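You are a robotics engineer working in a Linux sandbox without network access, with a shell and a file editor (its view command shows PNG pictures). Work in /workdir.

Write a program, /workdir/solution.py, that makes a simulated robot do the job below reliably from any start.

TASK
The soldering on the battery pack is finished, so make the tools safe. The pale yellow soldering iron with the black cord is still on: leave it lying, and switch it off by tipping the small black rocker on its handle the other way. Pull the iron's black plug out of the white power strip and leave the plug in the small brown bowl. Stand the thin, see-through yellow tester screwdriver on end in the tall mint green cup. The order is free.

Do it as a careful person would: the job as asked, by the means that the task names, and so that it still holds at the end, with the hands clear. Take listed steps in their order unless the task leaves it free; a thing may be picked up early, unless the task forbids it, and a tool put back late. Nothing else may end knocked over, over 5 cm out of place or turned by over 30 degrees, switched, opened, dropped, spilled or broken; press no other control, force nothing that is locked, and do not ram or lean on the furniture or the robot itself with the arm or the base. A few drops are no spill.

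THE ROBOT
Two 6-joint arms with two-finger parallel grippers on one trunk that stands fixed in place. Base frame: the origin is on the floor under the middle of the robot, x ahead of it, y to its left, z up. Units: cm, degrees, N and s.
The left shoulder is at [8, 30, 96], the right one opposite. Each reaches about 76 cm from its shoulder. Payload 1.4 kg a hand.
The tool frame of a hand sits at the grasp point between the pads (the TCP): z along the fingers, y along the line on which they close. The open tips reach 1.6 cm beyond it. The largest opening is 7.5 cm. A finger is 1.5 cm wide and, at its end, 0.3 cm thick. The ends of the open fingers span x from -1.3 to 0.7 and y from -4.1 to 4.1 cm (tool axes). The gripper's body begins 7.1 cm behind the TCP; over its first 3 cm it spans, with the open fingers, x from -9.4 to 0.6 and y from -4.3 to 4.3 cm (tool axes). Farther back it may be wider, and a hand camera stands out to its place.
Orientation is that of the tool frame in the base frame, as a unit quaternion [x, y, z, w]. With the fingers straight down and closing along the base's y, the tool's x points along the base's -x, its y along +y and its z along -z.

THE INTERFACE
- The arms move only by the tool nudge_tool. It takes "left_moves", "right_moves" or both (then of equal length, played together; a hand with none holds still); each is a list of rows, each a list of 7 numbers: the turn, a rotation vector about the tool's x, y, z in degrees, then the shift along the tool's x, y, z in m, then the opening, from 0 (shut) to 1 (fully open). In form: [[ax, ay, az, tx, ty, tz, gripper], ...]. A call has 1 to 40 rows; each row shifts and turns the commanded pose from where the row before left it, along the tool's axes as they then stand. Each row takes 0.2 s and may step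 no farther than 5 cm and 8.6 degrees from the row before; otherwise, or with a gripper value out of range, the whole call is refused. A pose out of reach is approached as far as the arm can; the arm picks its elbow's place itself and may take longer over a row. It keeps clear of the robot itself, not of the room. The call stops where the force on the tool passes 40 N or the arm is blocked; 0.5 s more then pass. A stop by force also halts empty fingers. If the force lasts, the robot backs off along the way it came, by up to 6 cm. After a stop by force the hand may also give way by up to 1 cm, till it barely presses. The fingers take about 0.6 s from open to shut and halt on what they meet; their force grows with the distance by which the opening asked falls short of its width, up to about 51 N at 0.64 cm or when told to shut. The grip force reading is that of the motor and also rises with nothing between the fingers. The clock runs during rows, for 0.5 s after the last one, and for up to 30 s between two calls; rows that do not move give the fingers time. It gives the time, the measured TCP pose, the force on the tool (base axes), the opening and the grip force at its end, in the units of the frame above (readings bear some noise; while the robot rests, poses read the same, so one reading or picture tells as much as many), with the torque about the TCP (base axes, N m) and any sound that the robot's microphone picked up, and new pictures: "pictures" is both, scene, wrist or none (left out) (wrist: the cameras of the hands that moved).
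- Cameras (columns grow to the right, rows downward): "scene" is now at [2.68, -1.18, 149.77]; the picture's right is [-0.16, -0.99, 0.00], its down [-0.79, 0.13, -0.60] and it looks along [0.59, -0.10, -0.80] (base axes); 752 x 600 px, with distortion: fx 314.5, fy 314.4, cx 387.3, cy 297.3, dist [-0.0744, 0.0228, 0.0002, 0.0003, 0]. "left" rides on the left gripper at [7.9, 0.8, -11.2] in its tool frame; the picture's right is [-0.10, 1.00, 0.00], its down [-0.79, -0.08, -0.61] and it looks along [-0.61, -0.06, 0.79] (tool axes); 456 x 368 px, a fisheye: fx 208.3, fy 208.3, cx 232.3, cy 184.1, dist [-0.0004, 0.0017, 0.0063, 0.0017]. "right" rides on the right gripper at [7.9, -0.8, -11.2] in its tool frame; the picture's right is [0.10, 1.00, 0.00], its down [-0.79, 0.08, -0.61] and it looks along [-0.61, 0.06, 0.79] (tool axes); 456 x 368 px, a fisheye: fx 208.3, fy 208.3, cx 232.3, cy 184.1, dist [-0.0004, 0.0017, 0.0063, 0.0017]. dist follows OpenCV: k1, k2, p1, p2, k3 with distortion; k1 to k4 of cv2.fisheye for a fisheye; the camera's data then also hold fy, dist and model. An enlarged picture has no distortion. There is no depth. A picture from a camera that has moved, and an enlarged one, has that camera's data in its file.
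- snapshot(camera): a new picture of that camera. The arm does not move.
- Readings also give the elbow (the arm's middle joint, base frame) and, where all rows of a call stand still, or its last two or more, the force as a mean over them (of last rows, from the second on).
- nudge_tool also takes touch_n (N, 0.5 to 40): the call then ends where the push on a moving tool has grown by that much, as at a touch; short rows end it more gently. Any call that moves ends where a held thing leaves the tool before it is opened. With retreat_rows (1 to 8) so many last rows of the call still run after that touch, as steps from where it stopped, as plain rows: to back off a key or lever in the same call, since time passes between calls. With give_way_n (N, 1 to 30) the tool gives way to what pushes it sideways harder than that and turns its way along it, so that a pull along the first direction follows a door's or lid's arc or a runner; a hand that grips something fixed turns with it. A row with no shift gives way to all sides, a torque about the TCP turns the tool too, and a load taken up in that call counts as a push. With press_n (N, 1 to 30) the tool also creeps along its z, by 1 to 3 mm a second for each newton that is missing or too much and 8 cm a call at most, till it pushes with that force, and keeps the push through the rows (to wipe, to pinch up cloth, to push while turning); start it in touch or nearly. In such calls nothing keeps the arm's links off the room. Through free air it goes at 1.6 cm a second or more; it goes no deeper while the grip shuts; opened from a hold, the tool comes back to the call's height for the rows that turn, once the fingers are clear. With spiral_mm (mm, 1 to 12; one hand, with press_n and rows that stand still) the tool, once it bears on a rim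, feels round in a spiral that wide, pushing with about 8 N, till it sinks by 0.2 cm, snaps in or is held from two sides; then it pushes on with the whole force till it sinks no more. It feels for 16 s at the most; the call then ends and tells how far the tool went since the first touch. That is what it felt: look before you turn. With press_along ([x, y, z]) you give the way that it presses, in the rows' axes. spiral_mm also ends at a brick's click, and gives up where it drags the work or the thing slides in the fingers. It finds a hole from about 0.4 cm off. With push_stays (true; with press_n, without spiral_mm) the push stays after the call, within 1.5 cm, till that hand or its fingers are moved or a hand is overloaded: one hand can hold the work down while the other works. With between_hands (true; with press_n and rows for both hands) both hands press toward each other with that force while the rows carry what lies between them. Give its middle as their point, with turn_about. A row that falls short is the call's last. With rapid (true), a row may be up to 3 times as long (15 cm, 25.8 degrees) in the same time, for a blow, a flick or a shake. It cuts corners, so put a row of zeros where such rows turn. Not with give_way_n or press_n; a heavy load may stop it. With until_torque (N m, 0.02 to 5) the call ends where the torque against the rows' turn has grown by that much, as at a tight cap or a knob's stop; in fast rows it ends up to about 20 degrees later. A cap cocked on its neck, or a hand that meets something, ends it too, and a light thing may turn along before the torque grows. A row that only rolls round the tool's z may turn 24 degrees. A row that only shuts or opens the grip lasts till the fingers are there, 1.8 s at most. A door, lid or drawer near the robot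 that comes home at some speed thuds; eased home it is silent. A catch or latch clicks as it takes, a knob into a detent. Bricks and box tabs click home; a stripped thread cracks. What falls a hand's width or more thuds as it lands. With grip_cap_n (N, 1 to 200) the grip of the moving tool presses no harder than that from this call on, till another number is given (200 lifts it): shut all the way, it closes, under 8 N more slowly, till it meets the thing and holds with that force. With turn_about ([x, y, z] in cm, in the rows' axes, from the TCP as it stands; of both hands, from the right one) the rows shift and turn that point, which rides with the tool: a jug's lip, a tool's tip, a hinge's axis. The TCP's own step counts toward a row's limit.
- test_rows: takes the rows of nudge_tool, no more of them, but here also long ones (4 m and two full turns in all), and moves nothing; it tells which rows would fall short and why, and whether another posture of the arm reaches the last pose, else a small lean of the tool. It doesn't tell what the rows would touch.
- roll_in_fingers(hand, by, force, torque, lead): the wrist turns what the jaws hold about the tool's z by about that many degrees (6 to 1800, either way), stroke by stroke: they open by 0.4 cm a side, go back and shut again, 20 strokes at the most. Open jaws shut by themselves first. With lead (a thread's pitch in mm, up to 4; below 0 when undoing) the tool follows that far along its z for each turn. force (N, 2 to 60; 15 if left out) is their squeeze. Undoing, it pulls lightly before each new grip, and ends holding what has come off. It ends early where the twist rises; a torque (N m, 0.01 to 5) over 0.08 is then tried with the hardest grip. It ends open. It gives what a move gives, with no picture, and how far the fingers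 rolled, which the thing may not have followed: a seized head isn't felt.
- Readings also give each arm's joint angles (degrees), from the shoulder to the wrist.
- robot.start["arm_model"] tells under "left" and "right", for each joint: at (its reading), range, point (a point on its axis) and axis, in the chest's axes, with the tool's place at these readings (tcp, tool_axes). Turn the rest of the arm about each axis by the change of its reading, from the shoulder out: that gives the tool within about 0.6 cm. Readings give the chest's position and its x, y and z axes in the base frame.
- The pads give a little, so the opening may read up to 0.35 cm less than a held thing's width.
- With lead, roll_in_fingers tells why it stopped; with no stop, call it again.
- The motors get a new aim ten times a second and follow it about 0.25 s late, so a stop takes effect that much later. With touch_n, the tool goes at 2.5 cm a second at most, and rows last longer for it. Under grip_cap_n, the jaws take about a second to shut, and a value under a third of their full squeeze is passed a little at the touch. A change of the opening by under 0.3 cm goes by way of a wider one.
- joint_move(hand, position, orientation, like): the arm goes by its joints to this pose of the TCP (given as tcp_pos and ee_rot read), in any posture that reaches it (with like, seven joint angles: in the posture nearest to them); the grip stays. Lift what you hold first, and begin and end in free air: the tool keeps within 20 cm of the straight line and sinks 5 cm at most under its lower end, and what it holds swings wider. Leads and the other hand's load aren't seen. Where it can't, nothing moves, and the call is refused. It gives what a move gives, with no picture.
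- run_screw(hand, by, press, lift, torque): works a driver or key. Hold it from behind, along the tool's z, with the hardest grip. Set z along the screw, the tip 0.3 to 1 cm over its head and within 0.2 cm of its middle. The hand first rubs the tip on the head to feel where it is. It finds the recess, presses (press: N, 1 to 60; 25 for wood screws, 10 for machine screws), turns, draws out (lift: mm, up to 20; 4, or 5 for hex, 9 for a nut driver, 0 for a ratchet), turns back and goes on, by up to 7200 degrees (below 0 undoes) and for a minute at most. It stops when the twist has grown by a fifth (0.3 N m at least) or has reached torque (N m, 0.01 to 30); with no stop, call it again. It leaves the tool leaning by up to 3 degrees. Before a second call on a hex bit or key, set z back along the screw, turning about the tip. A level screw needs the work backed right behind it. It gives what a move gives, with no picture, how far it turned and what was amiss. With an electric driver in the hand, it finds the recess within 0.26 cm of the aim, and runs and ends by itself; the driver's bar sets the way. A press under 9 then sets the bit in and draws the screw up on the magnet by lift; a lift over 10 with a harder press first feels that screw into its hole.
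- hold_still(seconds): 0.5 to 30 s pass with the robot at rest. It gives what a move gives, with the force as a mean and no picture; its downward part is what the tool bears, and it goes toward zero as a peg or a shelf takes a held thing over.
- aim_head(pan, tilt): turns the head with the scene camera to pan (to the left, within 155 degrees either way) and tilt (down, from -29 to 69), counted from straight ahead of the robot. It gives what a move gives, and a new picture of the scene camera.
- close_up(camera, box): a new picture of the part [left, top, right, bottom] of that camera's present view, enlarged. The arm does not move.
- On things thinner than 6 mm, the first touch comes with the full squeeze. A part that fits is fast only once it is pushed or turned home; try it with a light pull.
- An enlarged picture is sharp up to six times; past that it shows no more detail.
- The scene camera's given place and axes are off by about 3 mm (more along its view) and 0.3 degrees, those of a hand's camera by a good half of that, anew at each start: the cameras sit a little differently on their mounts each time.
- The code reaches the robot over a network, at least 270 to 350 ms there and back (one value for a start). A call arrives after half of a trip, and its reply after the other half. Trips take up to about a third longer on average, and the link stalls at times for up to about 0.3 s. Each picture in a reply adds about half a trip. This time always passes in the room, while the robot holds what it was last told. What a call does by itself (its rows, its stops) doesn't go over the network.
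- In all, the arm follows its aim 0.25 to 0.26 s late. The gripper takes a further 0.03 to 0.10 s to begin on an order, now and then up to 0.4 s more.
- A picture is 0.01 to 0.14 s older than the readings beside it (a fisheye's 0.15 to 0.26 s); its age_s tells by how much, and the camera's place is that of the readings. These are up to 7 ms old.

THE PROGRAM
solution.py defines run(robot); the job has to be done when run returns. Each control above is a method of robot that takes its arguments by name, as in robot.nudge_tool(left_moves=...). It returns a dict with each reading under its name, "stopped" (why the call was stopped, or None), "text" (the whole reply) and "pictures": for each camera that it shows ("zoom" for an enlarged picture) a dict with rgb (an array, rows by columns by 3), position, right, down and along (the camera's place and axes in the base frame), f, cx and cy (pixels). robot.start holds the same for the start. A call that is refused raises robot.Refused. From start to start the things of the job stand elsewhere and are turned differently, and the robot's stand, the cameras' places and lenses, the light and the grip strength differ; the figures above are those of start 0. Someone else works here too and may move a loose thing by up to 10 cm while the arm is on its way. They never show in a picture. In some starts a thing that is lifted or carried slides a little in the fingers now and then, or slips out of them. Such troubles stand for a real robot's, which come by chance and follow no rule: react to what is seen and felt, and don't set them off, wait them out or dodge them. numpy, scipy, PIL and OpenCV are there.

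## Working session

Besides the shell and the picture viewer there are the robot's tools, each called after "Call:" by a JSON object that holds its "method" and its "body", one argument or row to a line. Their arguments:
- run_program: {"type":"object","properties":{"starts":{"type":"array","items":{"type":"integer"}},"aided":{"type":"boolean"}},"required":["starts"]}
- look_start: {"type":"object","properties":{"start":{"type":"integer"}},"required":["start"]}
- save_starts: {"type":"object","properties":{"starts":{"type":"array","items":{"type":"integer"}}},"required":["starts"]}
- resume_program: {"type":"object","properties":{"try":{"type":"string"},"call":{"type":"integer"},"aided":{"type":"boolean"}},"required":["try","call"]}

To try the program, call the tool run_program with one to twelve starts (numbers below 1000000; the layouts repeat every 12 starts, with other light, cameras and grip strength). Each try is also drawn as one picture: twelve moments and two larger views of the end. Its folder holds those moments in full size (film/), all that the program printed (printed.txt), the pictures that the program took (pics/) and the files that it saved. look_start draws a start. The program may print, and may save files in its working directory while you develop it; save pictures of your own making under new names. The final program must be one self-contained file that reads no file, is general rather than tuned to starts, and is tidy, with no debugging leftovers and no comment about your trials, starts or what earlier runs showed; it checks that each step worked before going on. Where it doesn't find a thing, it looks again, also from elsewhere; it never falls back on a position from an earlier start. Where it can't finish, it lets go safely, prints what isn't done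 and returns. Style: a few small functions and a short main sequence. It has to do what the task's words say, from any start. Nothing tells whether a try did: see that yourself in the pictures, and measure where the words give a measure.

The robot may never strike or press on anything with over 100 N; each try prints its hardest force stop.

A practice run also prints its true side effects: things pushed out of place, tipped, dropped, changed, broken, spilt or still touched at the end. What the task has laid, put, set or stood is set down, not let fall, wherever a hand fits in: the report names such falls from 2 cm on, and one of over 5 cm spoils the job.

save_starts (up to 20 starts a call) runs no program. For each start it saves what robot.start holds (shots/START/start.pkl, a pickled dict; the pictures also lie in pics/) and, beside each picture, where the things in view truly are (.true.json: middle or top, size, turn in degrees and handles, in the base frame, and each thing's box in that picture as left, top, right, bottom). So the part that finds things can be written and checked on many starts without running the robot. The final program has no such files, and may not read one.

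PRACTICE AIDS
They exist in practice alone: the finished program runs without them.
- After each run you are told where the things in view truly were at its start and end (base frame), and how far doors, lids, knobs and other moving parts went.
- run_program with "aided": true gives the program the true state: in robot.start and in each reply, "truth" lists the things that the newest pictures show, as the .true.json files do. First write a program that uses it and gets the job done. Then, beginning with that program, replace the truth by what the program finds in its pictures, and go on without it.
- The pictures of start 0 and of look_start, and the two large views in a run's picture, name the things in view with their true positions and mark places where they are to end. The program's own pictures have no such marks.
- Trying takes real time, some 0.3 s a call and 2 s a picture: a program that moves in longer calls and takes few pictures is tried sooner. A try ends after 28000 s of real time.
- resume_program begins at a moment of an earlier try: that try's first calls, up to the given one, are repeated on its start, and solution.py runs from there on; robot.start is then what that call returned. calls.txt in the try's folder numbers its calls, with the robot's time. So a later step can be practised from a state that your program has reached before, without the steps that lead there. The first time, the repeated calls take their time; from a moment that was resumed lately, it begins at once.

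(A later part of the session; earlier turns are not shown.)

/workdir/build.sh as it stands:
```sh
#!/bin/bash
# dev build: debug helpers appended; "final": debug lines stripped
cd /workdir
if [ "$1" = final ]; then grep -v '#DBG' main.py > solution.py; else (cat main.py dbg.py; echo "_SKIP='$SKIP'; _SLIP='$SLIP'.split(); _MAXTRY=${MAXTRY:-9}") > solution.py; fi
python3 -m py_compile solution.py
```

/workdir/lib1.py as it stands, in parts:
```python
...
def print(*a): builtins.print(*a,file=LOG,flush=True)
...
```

Call:
{"method": "run_program", "body": {
  "starts": [6112,231,198,268,280,267,270,282]
}}

```text
start 6112: the program ran to its end; ended at 83 s after 40 calls; force stops 0; side effects: none; picture: runs/038_start6112/film.png
truly, at the start (base frame, cm): iron switch middle [35.5, -1.4, 77.3], turned to 12.0 degrees (shut -12.0, open 12.0); iron plug middle [69.5, -35.5, 79.6], turned -90.0 degrees; brown scrap bowl middle [67.6, -21.4, 76.4], turned 12.0 degrees; neon mains tester middle [46.3, 14.4, 75.7], turned -81.0 degrees; mint pen cup middle [56.2, -2.5, 79.6], turned 158.0 degrees; yellow balance wire middle [32.8, 24.0, 79.5]; white balance wire middle [32.2, 21.5, 79.7]; red power lead middle [27.5, 21.2, 79.0]; grey power lead middle [40.9, 29.1, 77.9]; bare battery pack middle [34.7, 22.4, 77.3], turned -106.0 degrees; tweezers leg middle [33.7, 33.7, 75.4], turned to -0.0 degrees (shut 0.0, open 5.0); work lamp head middle [56.2, 34.3, 91.9], turned to -0.0 degrees (shut -35.0, open 35.0); steel tweezers middle [33.7, 35.1, 75.4], turned -69.0 degrees; solder wire middle [46.3, 29.2, 78.0]; pink wire offcut middle [42.1, 30.0, 75.1]; solder spool middle [47.5, 29.0, 76.3], turned -90.0 degrees
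truly, at the end (base frame, cm): iron switch middle [35.5, -1.4, 77.3], turned to 12.0 degrees (shut -12.0, open 12.0); iron plug middle [67.7, -20.8, 76.9], turned -86.0 degrees; brown scrap bowl middle [67.6, -21.4, 76.4], turned 12.0 degrees; neon mains tester middle [46.3, 14.4, 75.7], turned -81.0 degrees; mint pen cup middle [56.2, -2.5, 79.6], turned 158.0 degrees; grey spare knob middle [41.6, 54.0, 78.5], turned to -0.0 degrees (shut -135.0, open 135.0); black spare knob middle [41.6, 56.6, 78.5], turned to -0.0 degrees (shut -135.0, open 135.0); direct socket middle [46.4, 53.2, 80.5], turned -88.0 degrees; test bulb middle [52.1, 60.4, 87.6], turned -88.0 degrees; bulb-limited socket middle [46.2, 59.7, 80.5], turned -88.0 degrees; steel tweezers middle [33.7, 35.1, 75.4], turned -69.0 degrees; tweezers leg middle [33.7, 33.7, 75.4], turned to -0.0 degrees (shut 0.0, open 5.0); mains test box middle [48.4, 57.2, 79.6], turned -88.0 degrees; glue gun cord middle [44.8, 40.2, 75.1]; glue gun plug middle [48.4, 43.7, 75.8], turned -98.0 degrees; work lamp head middle [56.2, 34.3, 91.9], turned to -0.0 degrees (shut -35.0, open 35.0)
truly, parts that move: iron switch turns from -12 (shut) to 12 (open) degrees: 12 at the start, 12 to 12 on the way, 12 at the end; tweezers leg turns from 0 (shut) to 5 (open) degrees: -0 at the start, -0 to -0 on the way, -0 at the end; work lamp head turns from -35 (shut) to 35 (open) degrees: -0 at the start, -0 to -0 on the way, -0 at the end; grey spare knob turns from -135 (shut) to 135 (open) degrees: -0 at the start, -0 to -0 on the way, -0 at the end; black spare knob turns from -135 (shut) to 135 (open) degrees: -0 at the start, -0 to -0 on the way, -0 at the end; power strip switch turns from -12 (shut) to 12 (open) degrees: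 12 at the start, 12 to 12 on the way, 12 at the end; glue gun trigger turns from 0 (shut) to 20 (open) degrees: -0 at the start, -0 to -0 on the way, -0 at the end
Not done: switching the iron off
Done: leaving its plug in the bowl
Not done: standing the tester in the cup

start 231: the program ran to its end; ended at 91 s after 42 calls; force stops 0; side effects: none; picture: runs/038_start231/film.png
truly, at the start (base frame, cm): iron switch middle [35.5, -6.4, 77.3], turned to 12.0 degrees (shut -12.0, open 12.0); iron plug middle [69.5, -40.5, 79.6], turned -90.0 degrees; brown scrap bowl middle [69.2, -29.9, 76.4], turned -33.0 degrees; neon mains tester middle [46.3, 9.4, 75.7], turned -81.0 degrees; mint pen cup middle [54.5, -17.6, 79.6], turned -63.0 degrees; yellow balance wire middle [32.8, 19.0, 79.5]; white balance wire middle [32.2, 16.5, 79.7]; work lamp head middle [56.2, 29.3, 91.9], turned to -0.0 degrees (shut -35.0, open 35.0); grey power lead middle [40.9, 24.1, 77.9]; tweezers leg middle [33.7, 28.7, 75.4], turned to -0.0 degrees (shut 0.0, open 5.0); red power lead middle [27.5, 16.2, 79.0]; steel tweezers middle [33.7, 30.1, 75.4], turned -69.0 degrees; bare battery pack middle [34.7, 17.4, 77.3], turned -106.0 degrees; solder wire middle [46.3, 24.2, 78.0]; pink wire offcut middle [42.1, 25.0, 75.1]; battery case lid middle [45.2, 32.2, 76.5], turned 88.0 degrees
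truly, at the end (base frame, cm): iron switch middle [35.5, -6.4, 77.3], turned to 12.0 degrees (shut -12.0, open 12.0); iron plug middle [69.4, -29.8, 76.8], turned -84.0 degrees; brown scrap bowl middle [69.2, -29.9, 76.4], turned -33.0 degrees; neon mains tester middle [46.3, 9.4, 75.7], turned -81.0 degrees; mint pen cup middle [54.5, -17.6, 79.6], turned -63.0 degrees; black spare knob middle [41.6, 51.6, 78.5], turned to -0.0 degrees (shut -135.0, open 135.0); grey spare knob middle [41.6, 49.0, 78.5], turned to -0.0 degrees (shut -135.0, open 135.0); test bulb middle [52.1, 55.4, 87.6], turned -88.0 degrees; direct socket middle [46.4, 48.2, 80.5], turned -88.0 degrees; bulb-limited socket middle [46.2, 54.7, 80.5], turned -88.0 degrees; mains test box middle [48.4, 52.2, 79.6], turned -88.0 degrees; steel tweezers middle [33.7, 30.1, 75.4], turned -69.0 degrees; tweezers leg middle [33.7, 28.7, 75.4], turned to -0.0 degrees (shut 0.0, open 5.0); glue gun cord middle [44.8, 35.2, 75.1]; glue gun plug middle [48.4, 38.7, 75.8], turned -98.0 degrees; finished battery pack middle [40.0, -52.0, 78.6], turned -80.0 degrees
truly, parts that move: iron switch turns from -12 (shut) to 12 (open) degrees: 12 at the start, 12 to 12 on the way, 12 at the end; work lamp head turns from -35 (shut) to 35 (open) degrees: -0 at the start, -0 to -0 on the way, -0 at the end; tweezers leg turns from 0 (shut) to 5 (open) degrees: -0 at the start, -0 to -0 on the way, -0 at the end; black spare knob turns from -135 (shut) to 135 (open) degrees: -0 at the start, -0 to -0 on the way, -0 at the end; grey spare knob turns from -135 (shut) to 135 (open) degrees: -0 at the start, -0 to -0 on the way, -0 at the end; power strip switch turns from -12 (shut) to 12 (open) degrees: 12 at the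 start, 12 to 12 on the way, 12 at the end; glue gun trigger turns from 0 (shut) to 20 (open) degrees: -0 at the start, -0 to -0 on the way, -0 at the end
Not done: switching the iron off
Done: leaving its plug in the bowl
Not done: standing the tester in the cup

start 198: the program ran to its end; ended at 78 s after 40 calls; force stops 0; side effects: none; picture: runs/038_start198/film.png
truly, at the start (base frame, cm): iron switch middle [40.5, -11.4, 77.3], turned to 12.0 degrees (shut -12.0, open 12.0); iron plug middle [74.5, -45.5, 79.6], turned -90.0 degrees; brown scrap bowl middle [74.0, -36.5, 76.4], turned 86.0 degrees; neon mains tester middle [53.3, 5.5, 75.7], turned -84.0 degrees; mint pen cup middle [61.6, -22.5, 79.6], turned 85.0 degrees; tweezers leg middle [38.7, 23.7, 75.4], turned to -0.0 degrees (shut 0.0, open 5.0); steel tweezers middle [38.7, 25.1, 75.4], turned -69.0 degrees; white balance wire middle [37.2, 11.5, 79.7]; red power lead middle [32.5, 11.2, 79.0]; grey power lead middle [45.9, 19.1, 77.9]; bare battery pack middle [39.7, 12.4, 77.3], turned -106.0 degrees; grey spare knob middle [46.6, 44.0, 78.5], turned to -0.0 degrees (shut -135.0, open 135.0); work lamp head middle [61.2, 24.3, 91.9], turned to -0.0 degrees (shut -35.0, open 35.0); direct socket middle [51.4, 43.2, 80.5], turned -88.0 degrees; black spare knob middle [46.6, 46.6, 78.5], turned to -0.0 degrees (shut -135.0, open 135.0); battery case lid middle [50.2, 27.2, 76.5], turned 88.0 degrees
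truly, at the end (base frame, cm): iron switch middle [40.4, -11.4, 77.3], turned to 12.0 degrees (shut -12.0, open 12.0); iron plug middle [75.8, -38.1, 77.1], turned -112.0 degrees; brown scrap bowl middle [74.0, -36.5, 76.4], turned 86.0 degrees; neon mains tester middle [53.3, 5.5, 75.7], turned -84.0 degrees; mint pen cup middle [61.6, -22.5, 79.6], turned 85.0 degrees; black spare knob middle [46.6, 46.6, 78.5], turned to -0.0 degrees (shut -135.0, open 135.0); grey spare knob middle [46.6, 44.0, 78.5], turned to -0.0 degrees (shut -135.0, open 135.0); bulb-limited socket middle [51.2, 49.7, 80.5], turned -88.0 degrees; test bulb middle [57.1, 50.4, 87.6], turned -88.0 degrees; direct socket middle [51.4, 43.2, 80.5], turned -88.0 degrees; finished battery pack middle [45.0, -57.0, 78.6], turned -80.0 degrees; mains test box middle [53.4, 47.2, 79.6], turned -88.0 degrees; red half case middle [45.0, -47.8, 76.0], turned -87.0 degrees; finished battery pack middle [48.0, -70.0, 78.6], turned -104.0 degrees; tweezers leg middle [38.7, 23.7, 75.4], turned to -0.0 degrees (shut 0.0, open 5.0); steel tweezers middle [38.7, 25.1, 75.4], turned -69.0 degrees
truly, parts that move: iron switch turns from -12 (shut) to 12 (open) degrees: 12 at the start, 12 to 12 on the way, 12 at the end; tweezers leg turns from 0 (shut) to 5 (open) degrees: -0 at the start, -0 to -0 on the way, -0 at the end; grey spare knob turns from -135 (shut) to 135 (open) degrees: -0 at the start, -0 to -0 on the way, -0 at the end; work lamp head turns from -35 (shut) to 35 (open) degrees: -0 at the start, -0 to -0 on the way, -0 at the end; black spare knob turns from -135 (shut) to 135 (open) degrees: -0 at the start, -0 to -0 on the way, -0 at the end; power strip switch turns from -12 (shut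) to 12 (open) degrees: 12 at the start, 12 to 12 on the way, 12 at the end; glue gun trigger turns from 0 (shut) to 20 (open) degrees: -0 at the start, -0 to -0 on the way, -0 at the end
Not done: switching the iron off
Done: leaving its plug in the bowl
Not done: standing the tester in the cup

start 268: the program ran to its end; ended at 88 s after 47 calls; force stops 0; side effects: none; picture: runs/038_start268/film.png
truly, at the start (base frame, cm): iron switch middle [35.5, -1.4, 77.3], turned to 12.0 degrees (shut -12.0, open 12.0); iron plug middle [69.5, -35.5, 79.6], turned -90.0 degrees; brown scrap bowl middle [67.6, -21.4, 76.4], turned 12.0 degrees; neon mains tester middle [46.3, 14.4, 75.7], turned -81.0 degrees; mint pen cup middle [56.2, -2.5, 79.6], turned 158.0 degrees; white balance wire middle [32.2, 21.5, 79.7]; red power lead middle [27.5, 21.2, 79.0]; grey power lead middle [40.9, 29.1, 77.9]; bare battery pack middle [34.7, 22.4, 77.3], turned -106.0 degrees; tweezers leg middle [33.7, 33.7, 75.4], turned to -0.0 degrees (shut 0.0, open 5.0); steel tweezers middle [33.7, 35.1, 75.4], turned -69.0 degrees; work lamp head middle [56.2, 34.4, 91.9], turned to -0.0 degrees (shut -35.0, open 35.0); solder wire middle [46.3, 29.2, 78.0]; solder spool middle [47.5, 29.0, 76.3], turned -90.0 degrees; battery case lid middle [45.2, 37.2, 76.5], turned 88.0 degrees; soldering iron middle [37.8, 3.3, 76.0], turned -118.0 degrees
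truly, at the end (base frame, cm): iron switch middle [35.5, -1.4, 77.3], turned to 12.0 degrees (shut -12.0, open 12.0); iron plug middle [68.7, -21.1, 76.9], turned -55.0 degrees; brown scrap bowl middle [67.6, -21.4, 76.4], turned 12.0 degrees; neon mains tester middle [46.3, 14.4, 75.7], turned -81.0 degrees; mint pen cup middle [56.2, -2.5, 79.6], turned 158.0 degrees; grey spare knob middle [41.6, 54.0, 78.5], turned to -0.0 degrees (shut -135.0, open 135.0); black spare knob middle [41.5, 56.6, 78.5], turned to -0.0 degrees (shut -135.0, open 135.0); direct socket middle [46.4, 53.2, 80.5], turned -88.0 degrees; test bulb middle [52.0, 60.4, 87.6], turned -88.0 degrees; bulb-limited socket middle [46.2, 59.7, 80.5], turned -88.0 degrees; steel tweezers middle [33.7, 35.1, 75.4], turned -69.0 degrees; tweezers leg middle [33.7, 33.7, 75.4], turned to -0.0 degrees (shut 0.0, open 5.0); mains test box middle [48.4, 57.2, 79.6], turned -88.0 degrees; glue gun cord middle [44.8, 40.2, 75.1]; glue gun plug middle [48.4, 43.7, 75.8], turned -98.0 degrees; work lamp head middle [56.2, 34.4, 91.9], turned to -0.0 degrees (shut -35.0, open 35.0)
truly, parts that move: iron switch turns from -12 (shut) to 12 (open) degrees: 12 at the start, 12 to 12 on the way, 12 at the end; tweezers leg turns from 0 (shut) to 5 (open) degrees: -0 at the start, -0 to -0 on the way, -0 at the end; work lamp head turns from -35 (shut) to 35 (open) degrees: -0 at the start, -0 to -0 on the way, -0 at the end; grey spare knob turns from -135 (shut) to 135 (open) degrees: -0 at the start, -0 to -0 on the way, -0 at the end; black spare knob turns from -135 (shut) to 135 (open) degrees: -0 at the start, -0 to -0 on the way, -0 at the end; power strip switch turns from -12 (shut) to 12 (open) degrees: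 12 at the start, 12 to 12 on the way, 12 at the end; glue gun trigger turns from 0 (shut) to 20 (open) degrees: -0 at the start, -0 to -0 on the way, -0 at the end
Not done: switching the iron off
Done: leaving its plug in the bowl
Not done: standing the tester in the cup

start 280: the program ran to its end; ended at 100 s after 46 calls; force stops 0; side effects: none; picture: runs/038_start280/film.png
truly, at the start (base frame, cm): iron switch middle [35.5, -1.4, 77.3], turned to 12.0 degrees (shut -12.0, open 12.0); iron plug middle [69.5, -35.5, 79.6], turned -90.0 degrees; brown scrap bowl middle [67.6, -21.4, 76.4], turned 12.0 degrees; neon mains tester middle [46.3, 14.4, 75.7], turned -81.0 degrees; mint pen cup middle [56.2, -2.5, 79.6], turned 158.0 degrees; white balance wire middle [32.2, 21.5, 79.7]; red power lead middle [27.5, 21.2, 79.0]; grey power lead middle [40.9, 29.1, 77.9]; bare battery pack middle [34.7, 22.4, 77.3], turned -106.0 degrees; tweezers leg middle [33.7, 33.7, 75.4], turned to -0.0 degrees (shut 0.0, open 5.0); work lamp head middle [56.2, 34.3, 91.9], turned to -0.0 degrees (shut -35.0, open 35.0); steel tweezers middle [33.7, 35.1, 75.4], turned -69.0 degrees; solder wire middle [46.3, 29.2, 78.0]; pink wire offcut middle [42.1, 30.0, 75.1]; solder spool middle [47.5, 29.0, 76.3], turned -90.0 degrees; battery case lid middle [45.2, 37.2, 76.5], turned 88.0 degrees
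truly, at the end (base frame, cm): iron switch middle [35.5, -1.4, 77.3], turned to 12.0 degrees (shut -12.0, open 12.0); iron plug middle [67.6, -21.4, 76.8], turned -85.0 degrees; brown scrap bowl middle [67.6, -21.4, 76.4], turned 12.0 degrees; neon mains tester middle [46.3, 14.4, 75.7], turned -81.0 degrees; mint pen cup middle [56.2, -2.5, 79.6], turned 158.0 degrees; grey spare knob middle [41.6, 54.0, 78.5], turned to -0.0 degrees (shut -135.0, open 135.0); black spare knob middle [41.6, 56.6, 78.5], turned to -0.0 degrees (shut -135.0, open 135.0); direct socket middle [46.4, 53.2, 80.5], turned -88.0 degrees; test bulb middle [52.1, 60.4, 87.6], turned -88.0 degrees; bulb-limited socket middle [46.2, 59.7, 80.5], turned -88.0 degrees; steel tweezers middle [33.7, 35.1, 75.4], turned -69.0 degrees; tweezers leg middle [33.7, 33.7, 75.4], turned to -0.0 degrees (shut 0.0, open 5.0); mains test box middle [48.4, 57.2, 79.6], turned -88.0 degrees; glue gun cord middle [44.8, 40.2, 75.1]; glue gun plug middle [48.4, 43.7, 75.8], turned -98.0 degrees; work lamp head middle [56.2, 34.3, 91.9], turned to -0.0 degrees (shut -35.0, open 35.0)
truly, parts that move: iron switch turns from -12 (shut) to 12 (open) degrees: 12 at the start, 12 to 12 on the way, 12 at the end; tweezers leg turns from 0 (shut) to 5 (open) degrees: -0 at the start, -0 to -0 on the way, -0 at the end; work lamp head turns from -35 (shut) to 35 (open) degrees: -0 at the start, -0 to -0 on the way, -0 at the end; grey spare knob turns from -135 (shut) to 135 (open) degrees: -0 at the start, -0 to -0 on the way, -0 at the end; black spare knob turns from -135 (shut) to 135 (open) degrees: -0 at the start, -0 to -0 on the way, -0 at the end; power strip switch turns from -12 (shut) to 12 (open) degrees: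 12 at the start, 12 to 12 on the way, 12 at the end; glue gun trigger turns from 0 (shut) to 20 (open) degrees: -0 at the start, -0 to -0 on the way, -0 at the end
Not done: switching the iron off
Done: leaving its plug in the bowl
Not done: standing the tester in the cup

start 267: the program ran to its end; ended at 79 s after 39 calls; force stops 0; side effects: none; picture: runs/038_start267/film.png
truly, at the start (base frame, cm): iron switch middle [35.5, -6.4, 77.3], turned to 12.0 degrees (shut -12.0, open 12.0); iron plug middle [69.5, -40.5, 79.6], turned -90.0 degrees; brown scrap bowl middle [69.2, -29.9, 76.4], turned -33.0 degrees; neon mains tester middle [46.3, 9.4, 75.7], turned -81.0 degrees; mint pen cup middle [54.5, -17.6, 79.6], turned -63.0 degrees; white balance wire middle [32.2, 16.5, 79.7]; work lamp head middle [56.2, 29.3, 91.9], turned to -0.0 degrees (shut -35.0, open 35.0); grey power lead middle [40.9, 24.1, 77.9]; tweezers leg middle [33.7, 28.7, 75.4], turned to -0.0 degrees (shut 0.0, open 5.0); steel tweezers middle [33.7, 30.1, 75.4], turned -69.0 degrees; red power lead middle [27.5, 16.2, 79.0]; bare battery pack middle [34.7, 17.4, 77.3], turned -106.0 degrees; solder wire middle [46.3, 24.2, 78.0]; pink wire offcut middle [42.1, 25.0, 75.1]; battery case lid middle [45.2, 32.2, 76.5], turned 88.0 degrees; glue gun cord middle [44.8, 35.2, 75.1]
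truly, at the end (base frame, cm): iron switch middle [35.4, -6.4, 77.3], turned to 12.0 degrees (shut -12.0, open 12.0); iron plug middle [69.9, -31.2, 77.0], turned -63.0 degrees; brown scrap bowl middle [69.2, -29.9, 76.4], turned -33.0 degrees; neon mains tester middle [46.3, 9.4, 75.7], turned -81.0 degrees; mint pen cup middle [54.5, -17.6, 79.6], turned -63.0 degrees; black spare knob middle [41.6, 51.6, 78.5], turned to -0.0 degrees (shut -135.0, open 135.0); grey spare knob middle [41.6, 49.0, 78.5], turned to -0.0 degrees (shut -135.0, open 135.0); test bulb middle [52.1, 55.4, 87.6], turned -88.0 degrees; direct socket middle [46.4, 48.2, 80.5], turned -88.0 degrees; bulb-limited socket middle [46.2, 54.7, 80.5], turned -88.0 degrees; mains test box middle [48.4, 52.2, 79.6], turned -88.0 degrees; steel tweezers middle [33.7, 30.1, 75.4], turned -69.0 degrees; tweezers leg middle [33.7, 28.7, 75.4], turned to -0.0 degrees (shut 0.0, open 5.0); glue gun cord middle [44.8, 35.2, 75.1]; glue gun plug middle [48.4, 38.7, 75.8], turned -98.0 degrees; finished battery pack middle [40.0, -52.0, 78.6], turned -80.0 degrees
truly, parts that move: iron switch turns from -12 (shut) to 12 (open) degrees: 12 at the start, 12 to 12 on the way, 12 at the end; work lamp head turns from -35 (shut) to 35 (open) degrees: -0 at the start, -0 to -0 on the way, -0 at the end; tweezers leg turns from 0 (shut) to 5 (open) degrees: -0 at the start, -0 to -0 on the way, -0 at the end; black spare knob turns from -135 (shut) to 135 (open) degrees: -0 at the start, -0 to -0 on the way, -0 at the end; grey spare knob turns from -135 (shut) to 135 (open) degrees: -0 at the start, -0 to -0 on the way, -0 at the end; power strip switch turns from -12 (shut) to 12 (open) degrees: 12 at the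 start, 12 to 12 on the way, 12 at the end; glue gun trigger turns from 0 (shut) to 20 (open) degrees: -0 at the start, -0 to -0 on the way, -0 at the end
Not done: switching the iron off
Done: leaving its plug in the bowl
Not done: standing the tester in the cup

start 270: the program ran to its end; ended at 78 s after 40 calls; force stops 0; side effects: none; picture: runs/038_start270/film.png
truly, at the start (base frame, cm): iron switch middle [40.5, -11.4, 77.3], turned to 12.0 degrees (shut -12.0, open 12.0); iron plug middle [74.5, -45.5, 79.6], turned -90.0 degrees; brown scrap bowl middle [74.0, -36.5, 76.4], turned 86.0 degrees; neon mains tester middle [53.3, 5.5, 75.7], turned -84.0 degrees; mint pen cup middle [61.6, -22.5, 79.6], turned 85.0 degrees; yellow balance wire middle [37.8, 14.0, 79.5]; tweezers leg middle [38.7, 23.7, 75.4], turned to -0.0 degrees (shut 0.0, open 5.0); steel tweezers middle [38.7, 25.1, 75.4], turned -69.0 degrees; white balance wire middle [37.2, 11.5, 79.7]; red power lead middle [32.5, 11.2, 79.0]; grey power lead middle [45.9, 19.1, 77.9]; bare battery pack middle [39.7, 12.4, 77.3], turned -106.0 degrees; grey spare knob middle [46.6, 44.0, 78.5], turned to -0.0 degrees (shut -135.0, open 135.0); soldering iron middle [42.8, -6.7, 76.0], turned -118.0 degrees; work lamp head middle [61.2, 24.3, 91.9], turned to -0.0 degrees (shut -35.0, open 35.0); direct socket middle [51.4, 43.2, 80.5], turned -88.0 degrees
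truly, at the end (base frame, cm): iron switch middle [40.4, -11.4, 77.3], turned to 12.0 degrees (shut -12.0, open 12.0); iron plug middle [74.6, -37.4, 77.0], turned -78.0 degrees; brown scrap bowl middle [74.0, -36.5, 76.4], turned 86.0 degrees; neon mains tester middle [53.3, 5.5, 75.7], turned -84.0 degrees; mint pen cup middle [61.6, -22.5, 79.6], turned 85.0 degrees; black spare knob middle [46.6, 46.6, 78.5], turned to -0.0 degrees (shut -135.0, open 135.0); grey spare knob middle [46.6, 44.0, 78.5], turned to -0.0 degrees (shut -135.0, open 135.0); bulb-limited socket middle [51.2, 49.7, 80.5], turned -88.0 degrees; test bulb middle [57.1, 50.4, 87.6], turned -88.0 degrees; direct socket middle [51.4, 43.2, 80.5], turned -88.0 degrees; finished battery pack middle [45.0, -57.0, 78.6], turned -80.0 degrees; mains test box middle [53.4, 47.2, 79.6], turned -88.0 degrees; red half case middle [45.0, -47.8, 76.0], turned -87.0 degrees; finished battery pack middle [48.0, -70.0, 78.6], turned -104.0 degrees; tweezers leg middle [38.7, 23.7, 75.4], turned to -0.0 degrees (shut 0.0, open 5.0); steel tweezers middle [38.7, 25.1, 75.4], turned -69.0 degrees
truly, parts that move: iron switch turns from -12 (shut) to 12 (open) degrees: 12 at the start, 12 to 12 on the way, 12 at the end; tweezers leg turns from 0 (shut) to 5 (open) degrees: -0 at the start, -0 to -0 on the way, -0 at the end; grey spare knob turns from -135 (shut) to 135 (open) degrees: -0 at the start, -0 to -0 on the way, -0 at the end; work lamp head turns from -35 (shut) to 35 (open) degrees: -0 at the start, -0 to -0 on the way, -0 at the end; black spare knob turns from -135 (shut) to 135 (open) degrees: -0 at the start, -0 to -0 on the way, -0 at the end; power strip switch turns from -12 (shut)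 to 12 (open) degrees: 12 at the start, 12 to 12 on the way, 12 at the end; glue gun trigger turns from 0 (shut) to 20 (open) degrees: -0 at the start, -0 to -0 on the way, -0 at the end
Not done: switching the iron off
Done: leaving its plug in the bowl
Not done: standing the tester in the cup

start 282: the program ran to its end; ended at 78 s after 41 calls; force stops 0; side effects: none; picture: runs/038_start282/film.png
truly, at the start (base frame, cm): iron switch middle [40.5, -11.4, 77.3], turned to 12.0 degrees (shut -12.0, open 12.0); iron plug middle [74.5, -45.5, 79.6], turned -90.0 degrees; brown scrap bowl middle [74.0, -36.5, 76.4], turned 86.0 degrees; neon mains tester middle [53.3, 5.5, 75.7], turned -84.0 degrees; mint pen cup middle [61.6, -22.5, 79.6], turned 85.0 degrees; tweezers leg middle [38.7, 23.7, 75.4], turned to -0.0 degrees (shut 0.0, open 5.0); steel tweezers middle [38.7, 25.1, 75.4], turned -69.0 degrees; white balance wire middle [37.2, 11.5, 79.7]; red power lead middle [32.5, 11.2, 79.0]; grey power lead middle [45.9, 19.1, 77.9]; bare battery pack middle [39.7, 12.4, 77.3], turned -106.0 degrees; work lamp head middle [61.2, 24.4, 91.9], turned to -0.0 degrees (shut -35.0, open 35.0); direct socket middle [51.4, 43.2, 80.5], turned -88.0 degrees; black spare knob middle [46.5, 46.6, 78.5], turned to -0.0 degrees (shut -135.0, open 135.0); battery case lid middle [50.2, 27.2, 76.5], turned 88.0 degrees; glue gun cord middle [49.8, 30.2, 75.1]
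truly, at the end (base frame, cm): iron switch middle [40.5, -11.4, 77.3], turned to 12.0 degrees (shut -12.0, open 12.0); iron plug middle [74.8, -37.2, 76.9], turned -75.0 degrees; brown scrap bowl middle [74.0, -36.5, 76.4], turned 86.0 degrees; neon mains tester middle [53.3, 5.5, 75.7], turned -84.0 degrees; mint pen cup middle [61.6, -22.5, 79.6], turned 85.0 degrees; black spare knob middle [46.5, 46.6, 78.5], turned to -0.0 degrees (shut -135.0, open 135.0); grey spare knob middle [46.6, 44.0, 78.5], turned to -0.0 degrees (shut -135.0, open 135.0); bulb-limited socket middle [51.2, 49.7, 80.5], turned -88.0 degrees; test bulb middle [57.0, 50.4, 87.6], turned -88.0 degrees; direct socket middle [51.4, 43.2, 80.5], turned -88.0 degrees; finished battery pack middle [45.0, -57.0, 78.6], turned -80.0 degrees; mains test box middle [53.4, 47.2, 79.6], turned -88.0 degrees; red half case middle [45.0, -47.8, 76.0], turned -87.0 degrees; finished battery pack middle [48.0, -70.0, 78.6], turned -104.0 degrees; tweezers leg middle [38.7, 23.7, 75.4], turned to -0.0 degrees (shut 0.0, open 5.0); steel tweezers middle [38.7, 25.1, 75.4], turned -69.0 degrees
truly, parts that move: iron switch turns from -12 (shut) to 12 (open) degrees: 12 at the start, 12 to 12 on the way, 12 at the end; tweezers leg turns from 0 (shut) to 5 (open) degrees: -0 at the start, -0 to -0 on the way, -0 at the end; work lamp head turns from -35 (shut) to 35 (open) degrees: -0 at the start, -0 to -0 on the way, -0 at the end; black spare knob turns from -135 (shut) to 135 (open) degrees: -0 at the start, -0 to -0 on the way, -0 at the end; grey spare knob turns from -135 (shut) to 135 (open) degrees: -0 at the start, -0 to -0 on the way, -0 at the end; power strip switch turns from -12 (shut)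 to 12 (open) degrees: 12 at the start, 12 to 12 on the way, 12 at the end; glue gun trigger turns from 0 (shut) to 20 (open) degrees: -0 at the start, -0 to -0 on the way, -0 at the end
Not done: switching the iron off
Done: leaving its plug in the bowl
Not done: standing the tester in the cup
```

```bash
cd /workdir && ./build.sh final && echo "leftovers:"; grep -n -i -E "dbg|_SKIP|_MAXTRY|open\(|truth|import os|imwrite" solution.py; echo "long lines:"; awk 'length>120{print FILENAME": "FNR}' solution.py; python3 - <<'E'
import ast
t=ast.parse(open('/workdir/solution.py').read())
used={n.id for n in ast.walk(t) if isinstance(n,ast.Name) and isinstance(n.ctx,ast.Load)}|{n.attr for n in ast.walk(t) if isinstance(n,ast.Attribute)}
defs={n.name for n in ast.walk(t) if isinstance(n,(ast.FunctionDef,ast.ClassDef))}|{n.id for n in ast.walk(t) if isinstance(n,ast.Name) and isinstance(n.ctx,ast.Store)}|{a.asname or a.name for n in ast.walk(t) if isinstance(n,(ast.Import,ast.ImportFrom)) for a in n.names}
print('unused:',sorted(defs-used))
E
wc -l solution.py; cp solution.py final_c.py; cp main.py main_v7.py; ls runs | grep -c "start70"
```

```text
leftovers:
long lines:
unused: ['_', '__init__', 'run']
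893 solution.py
0
```

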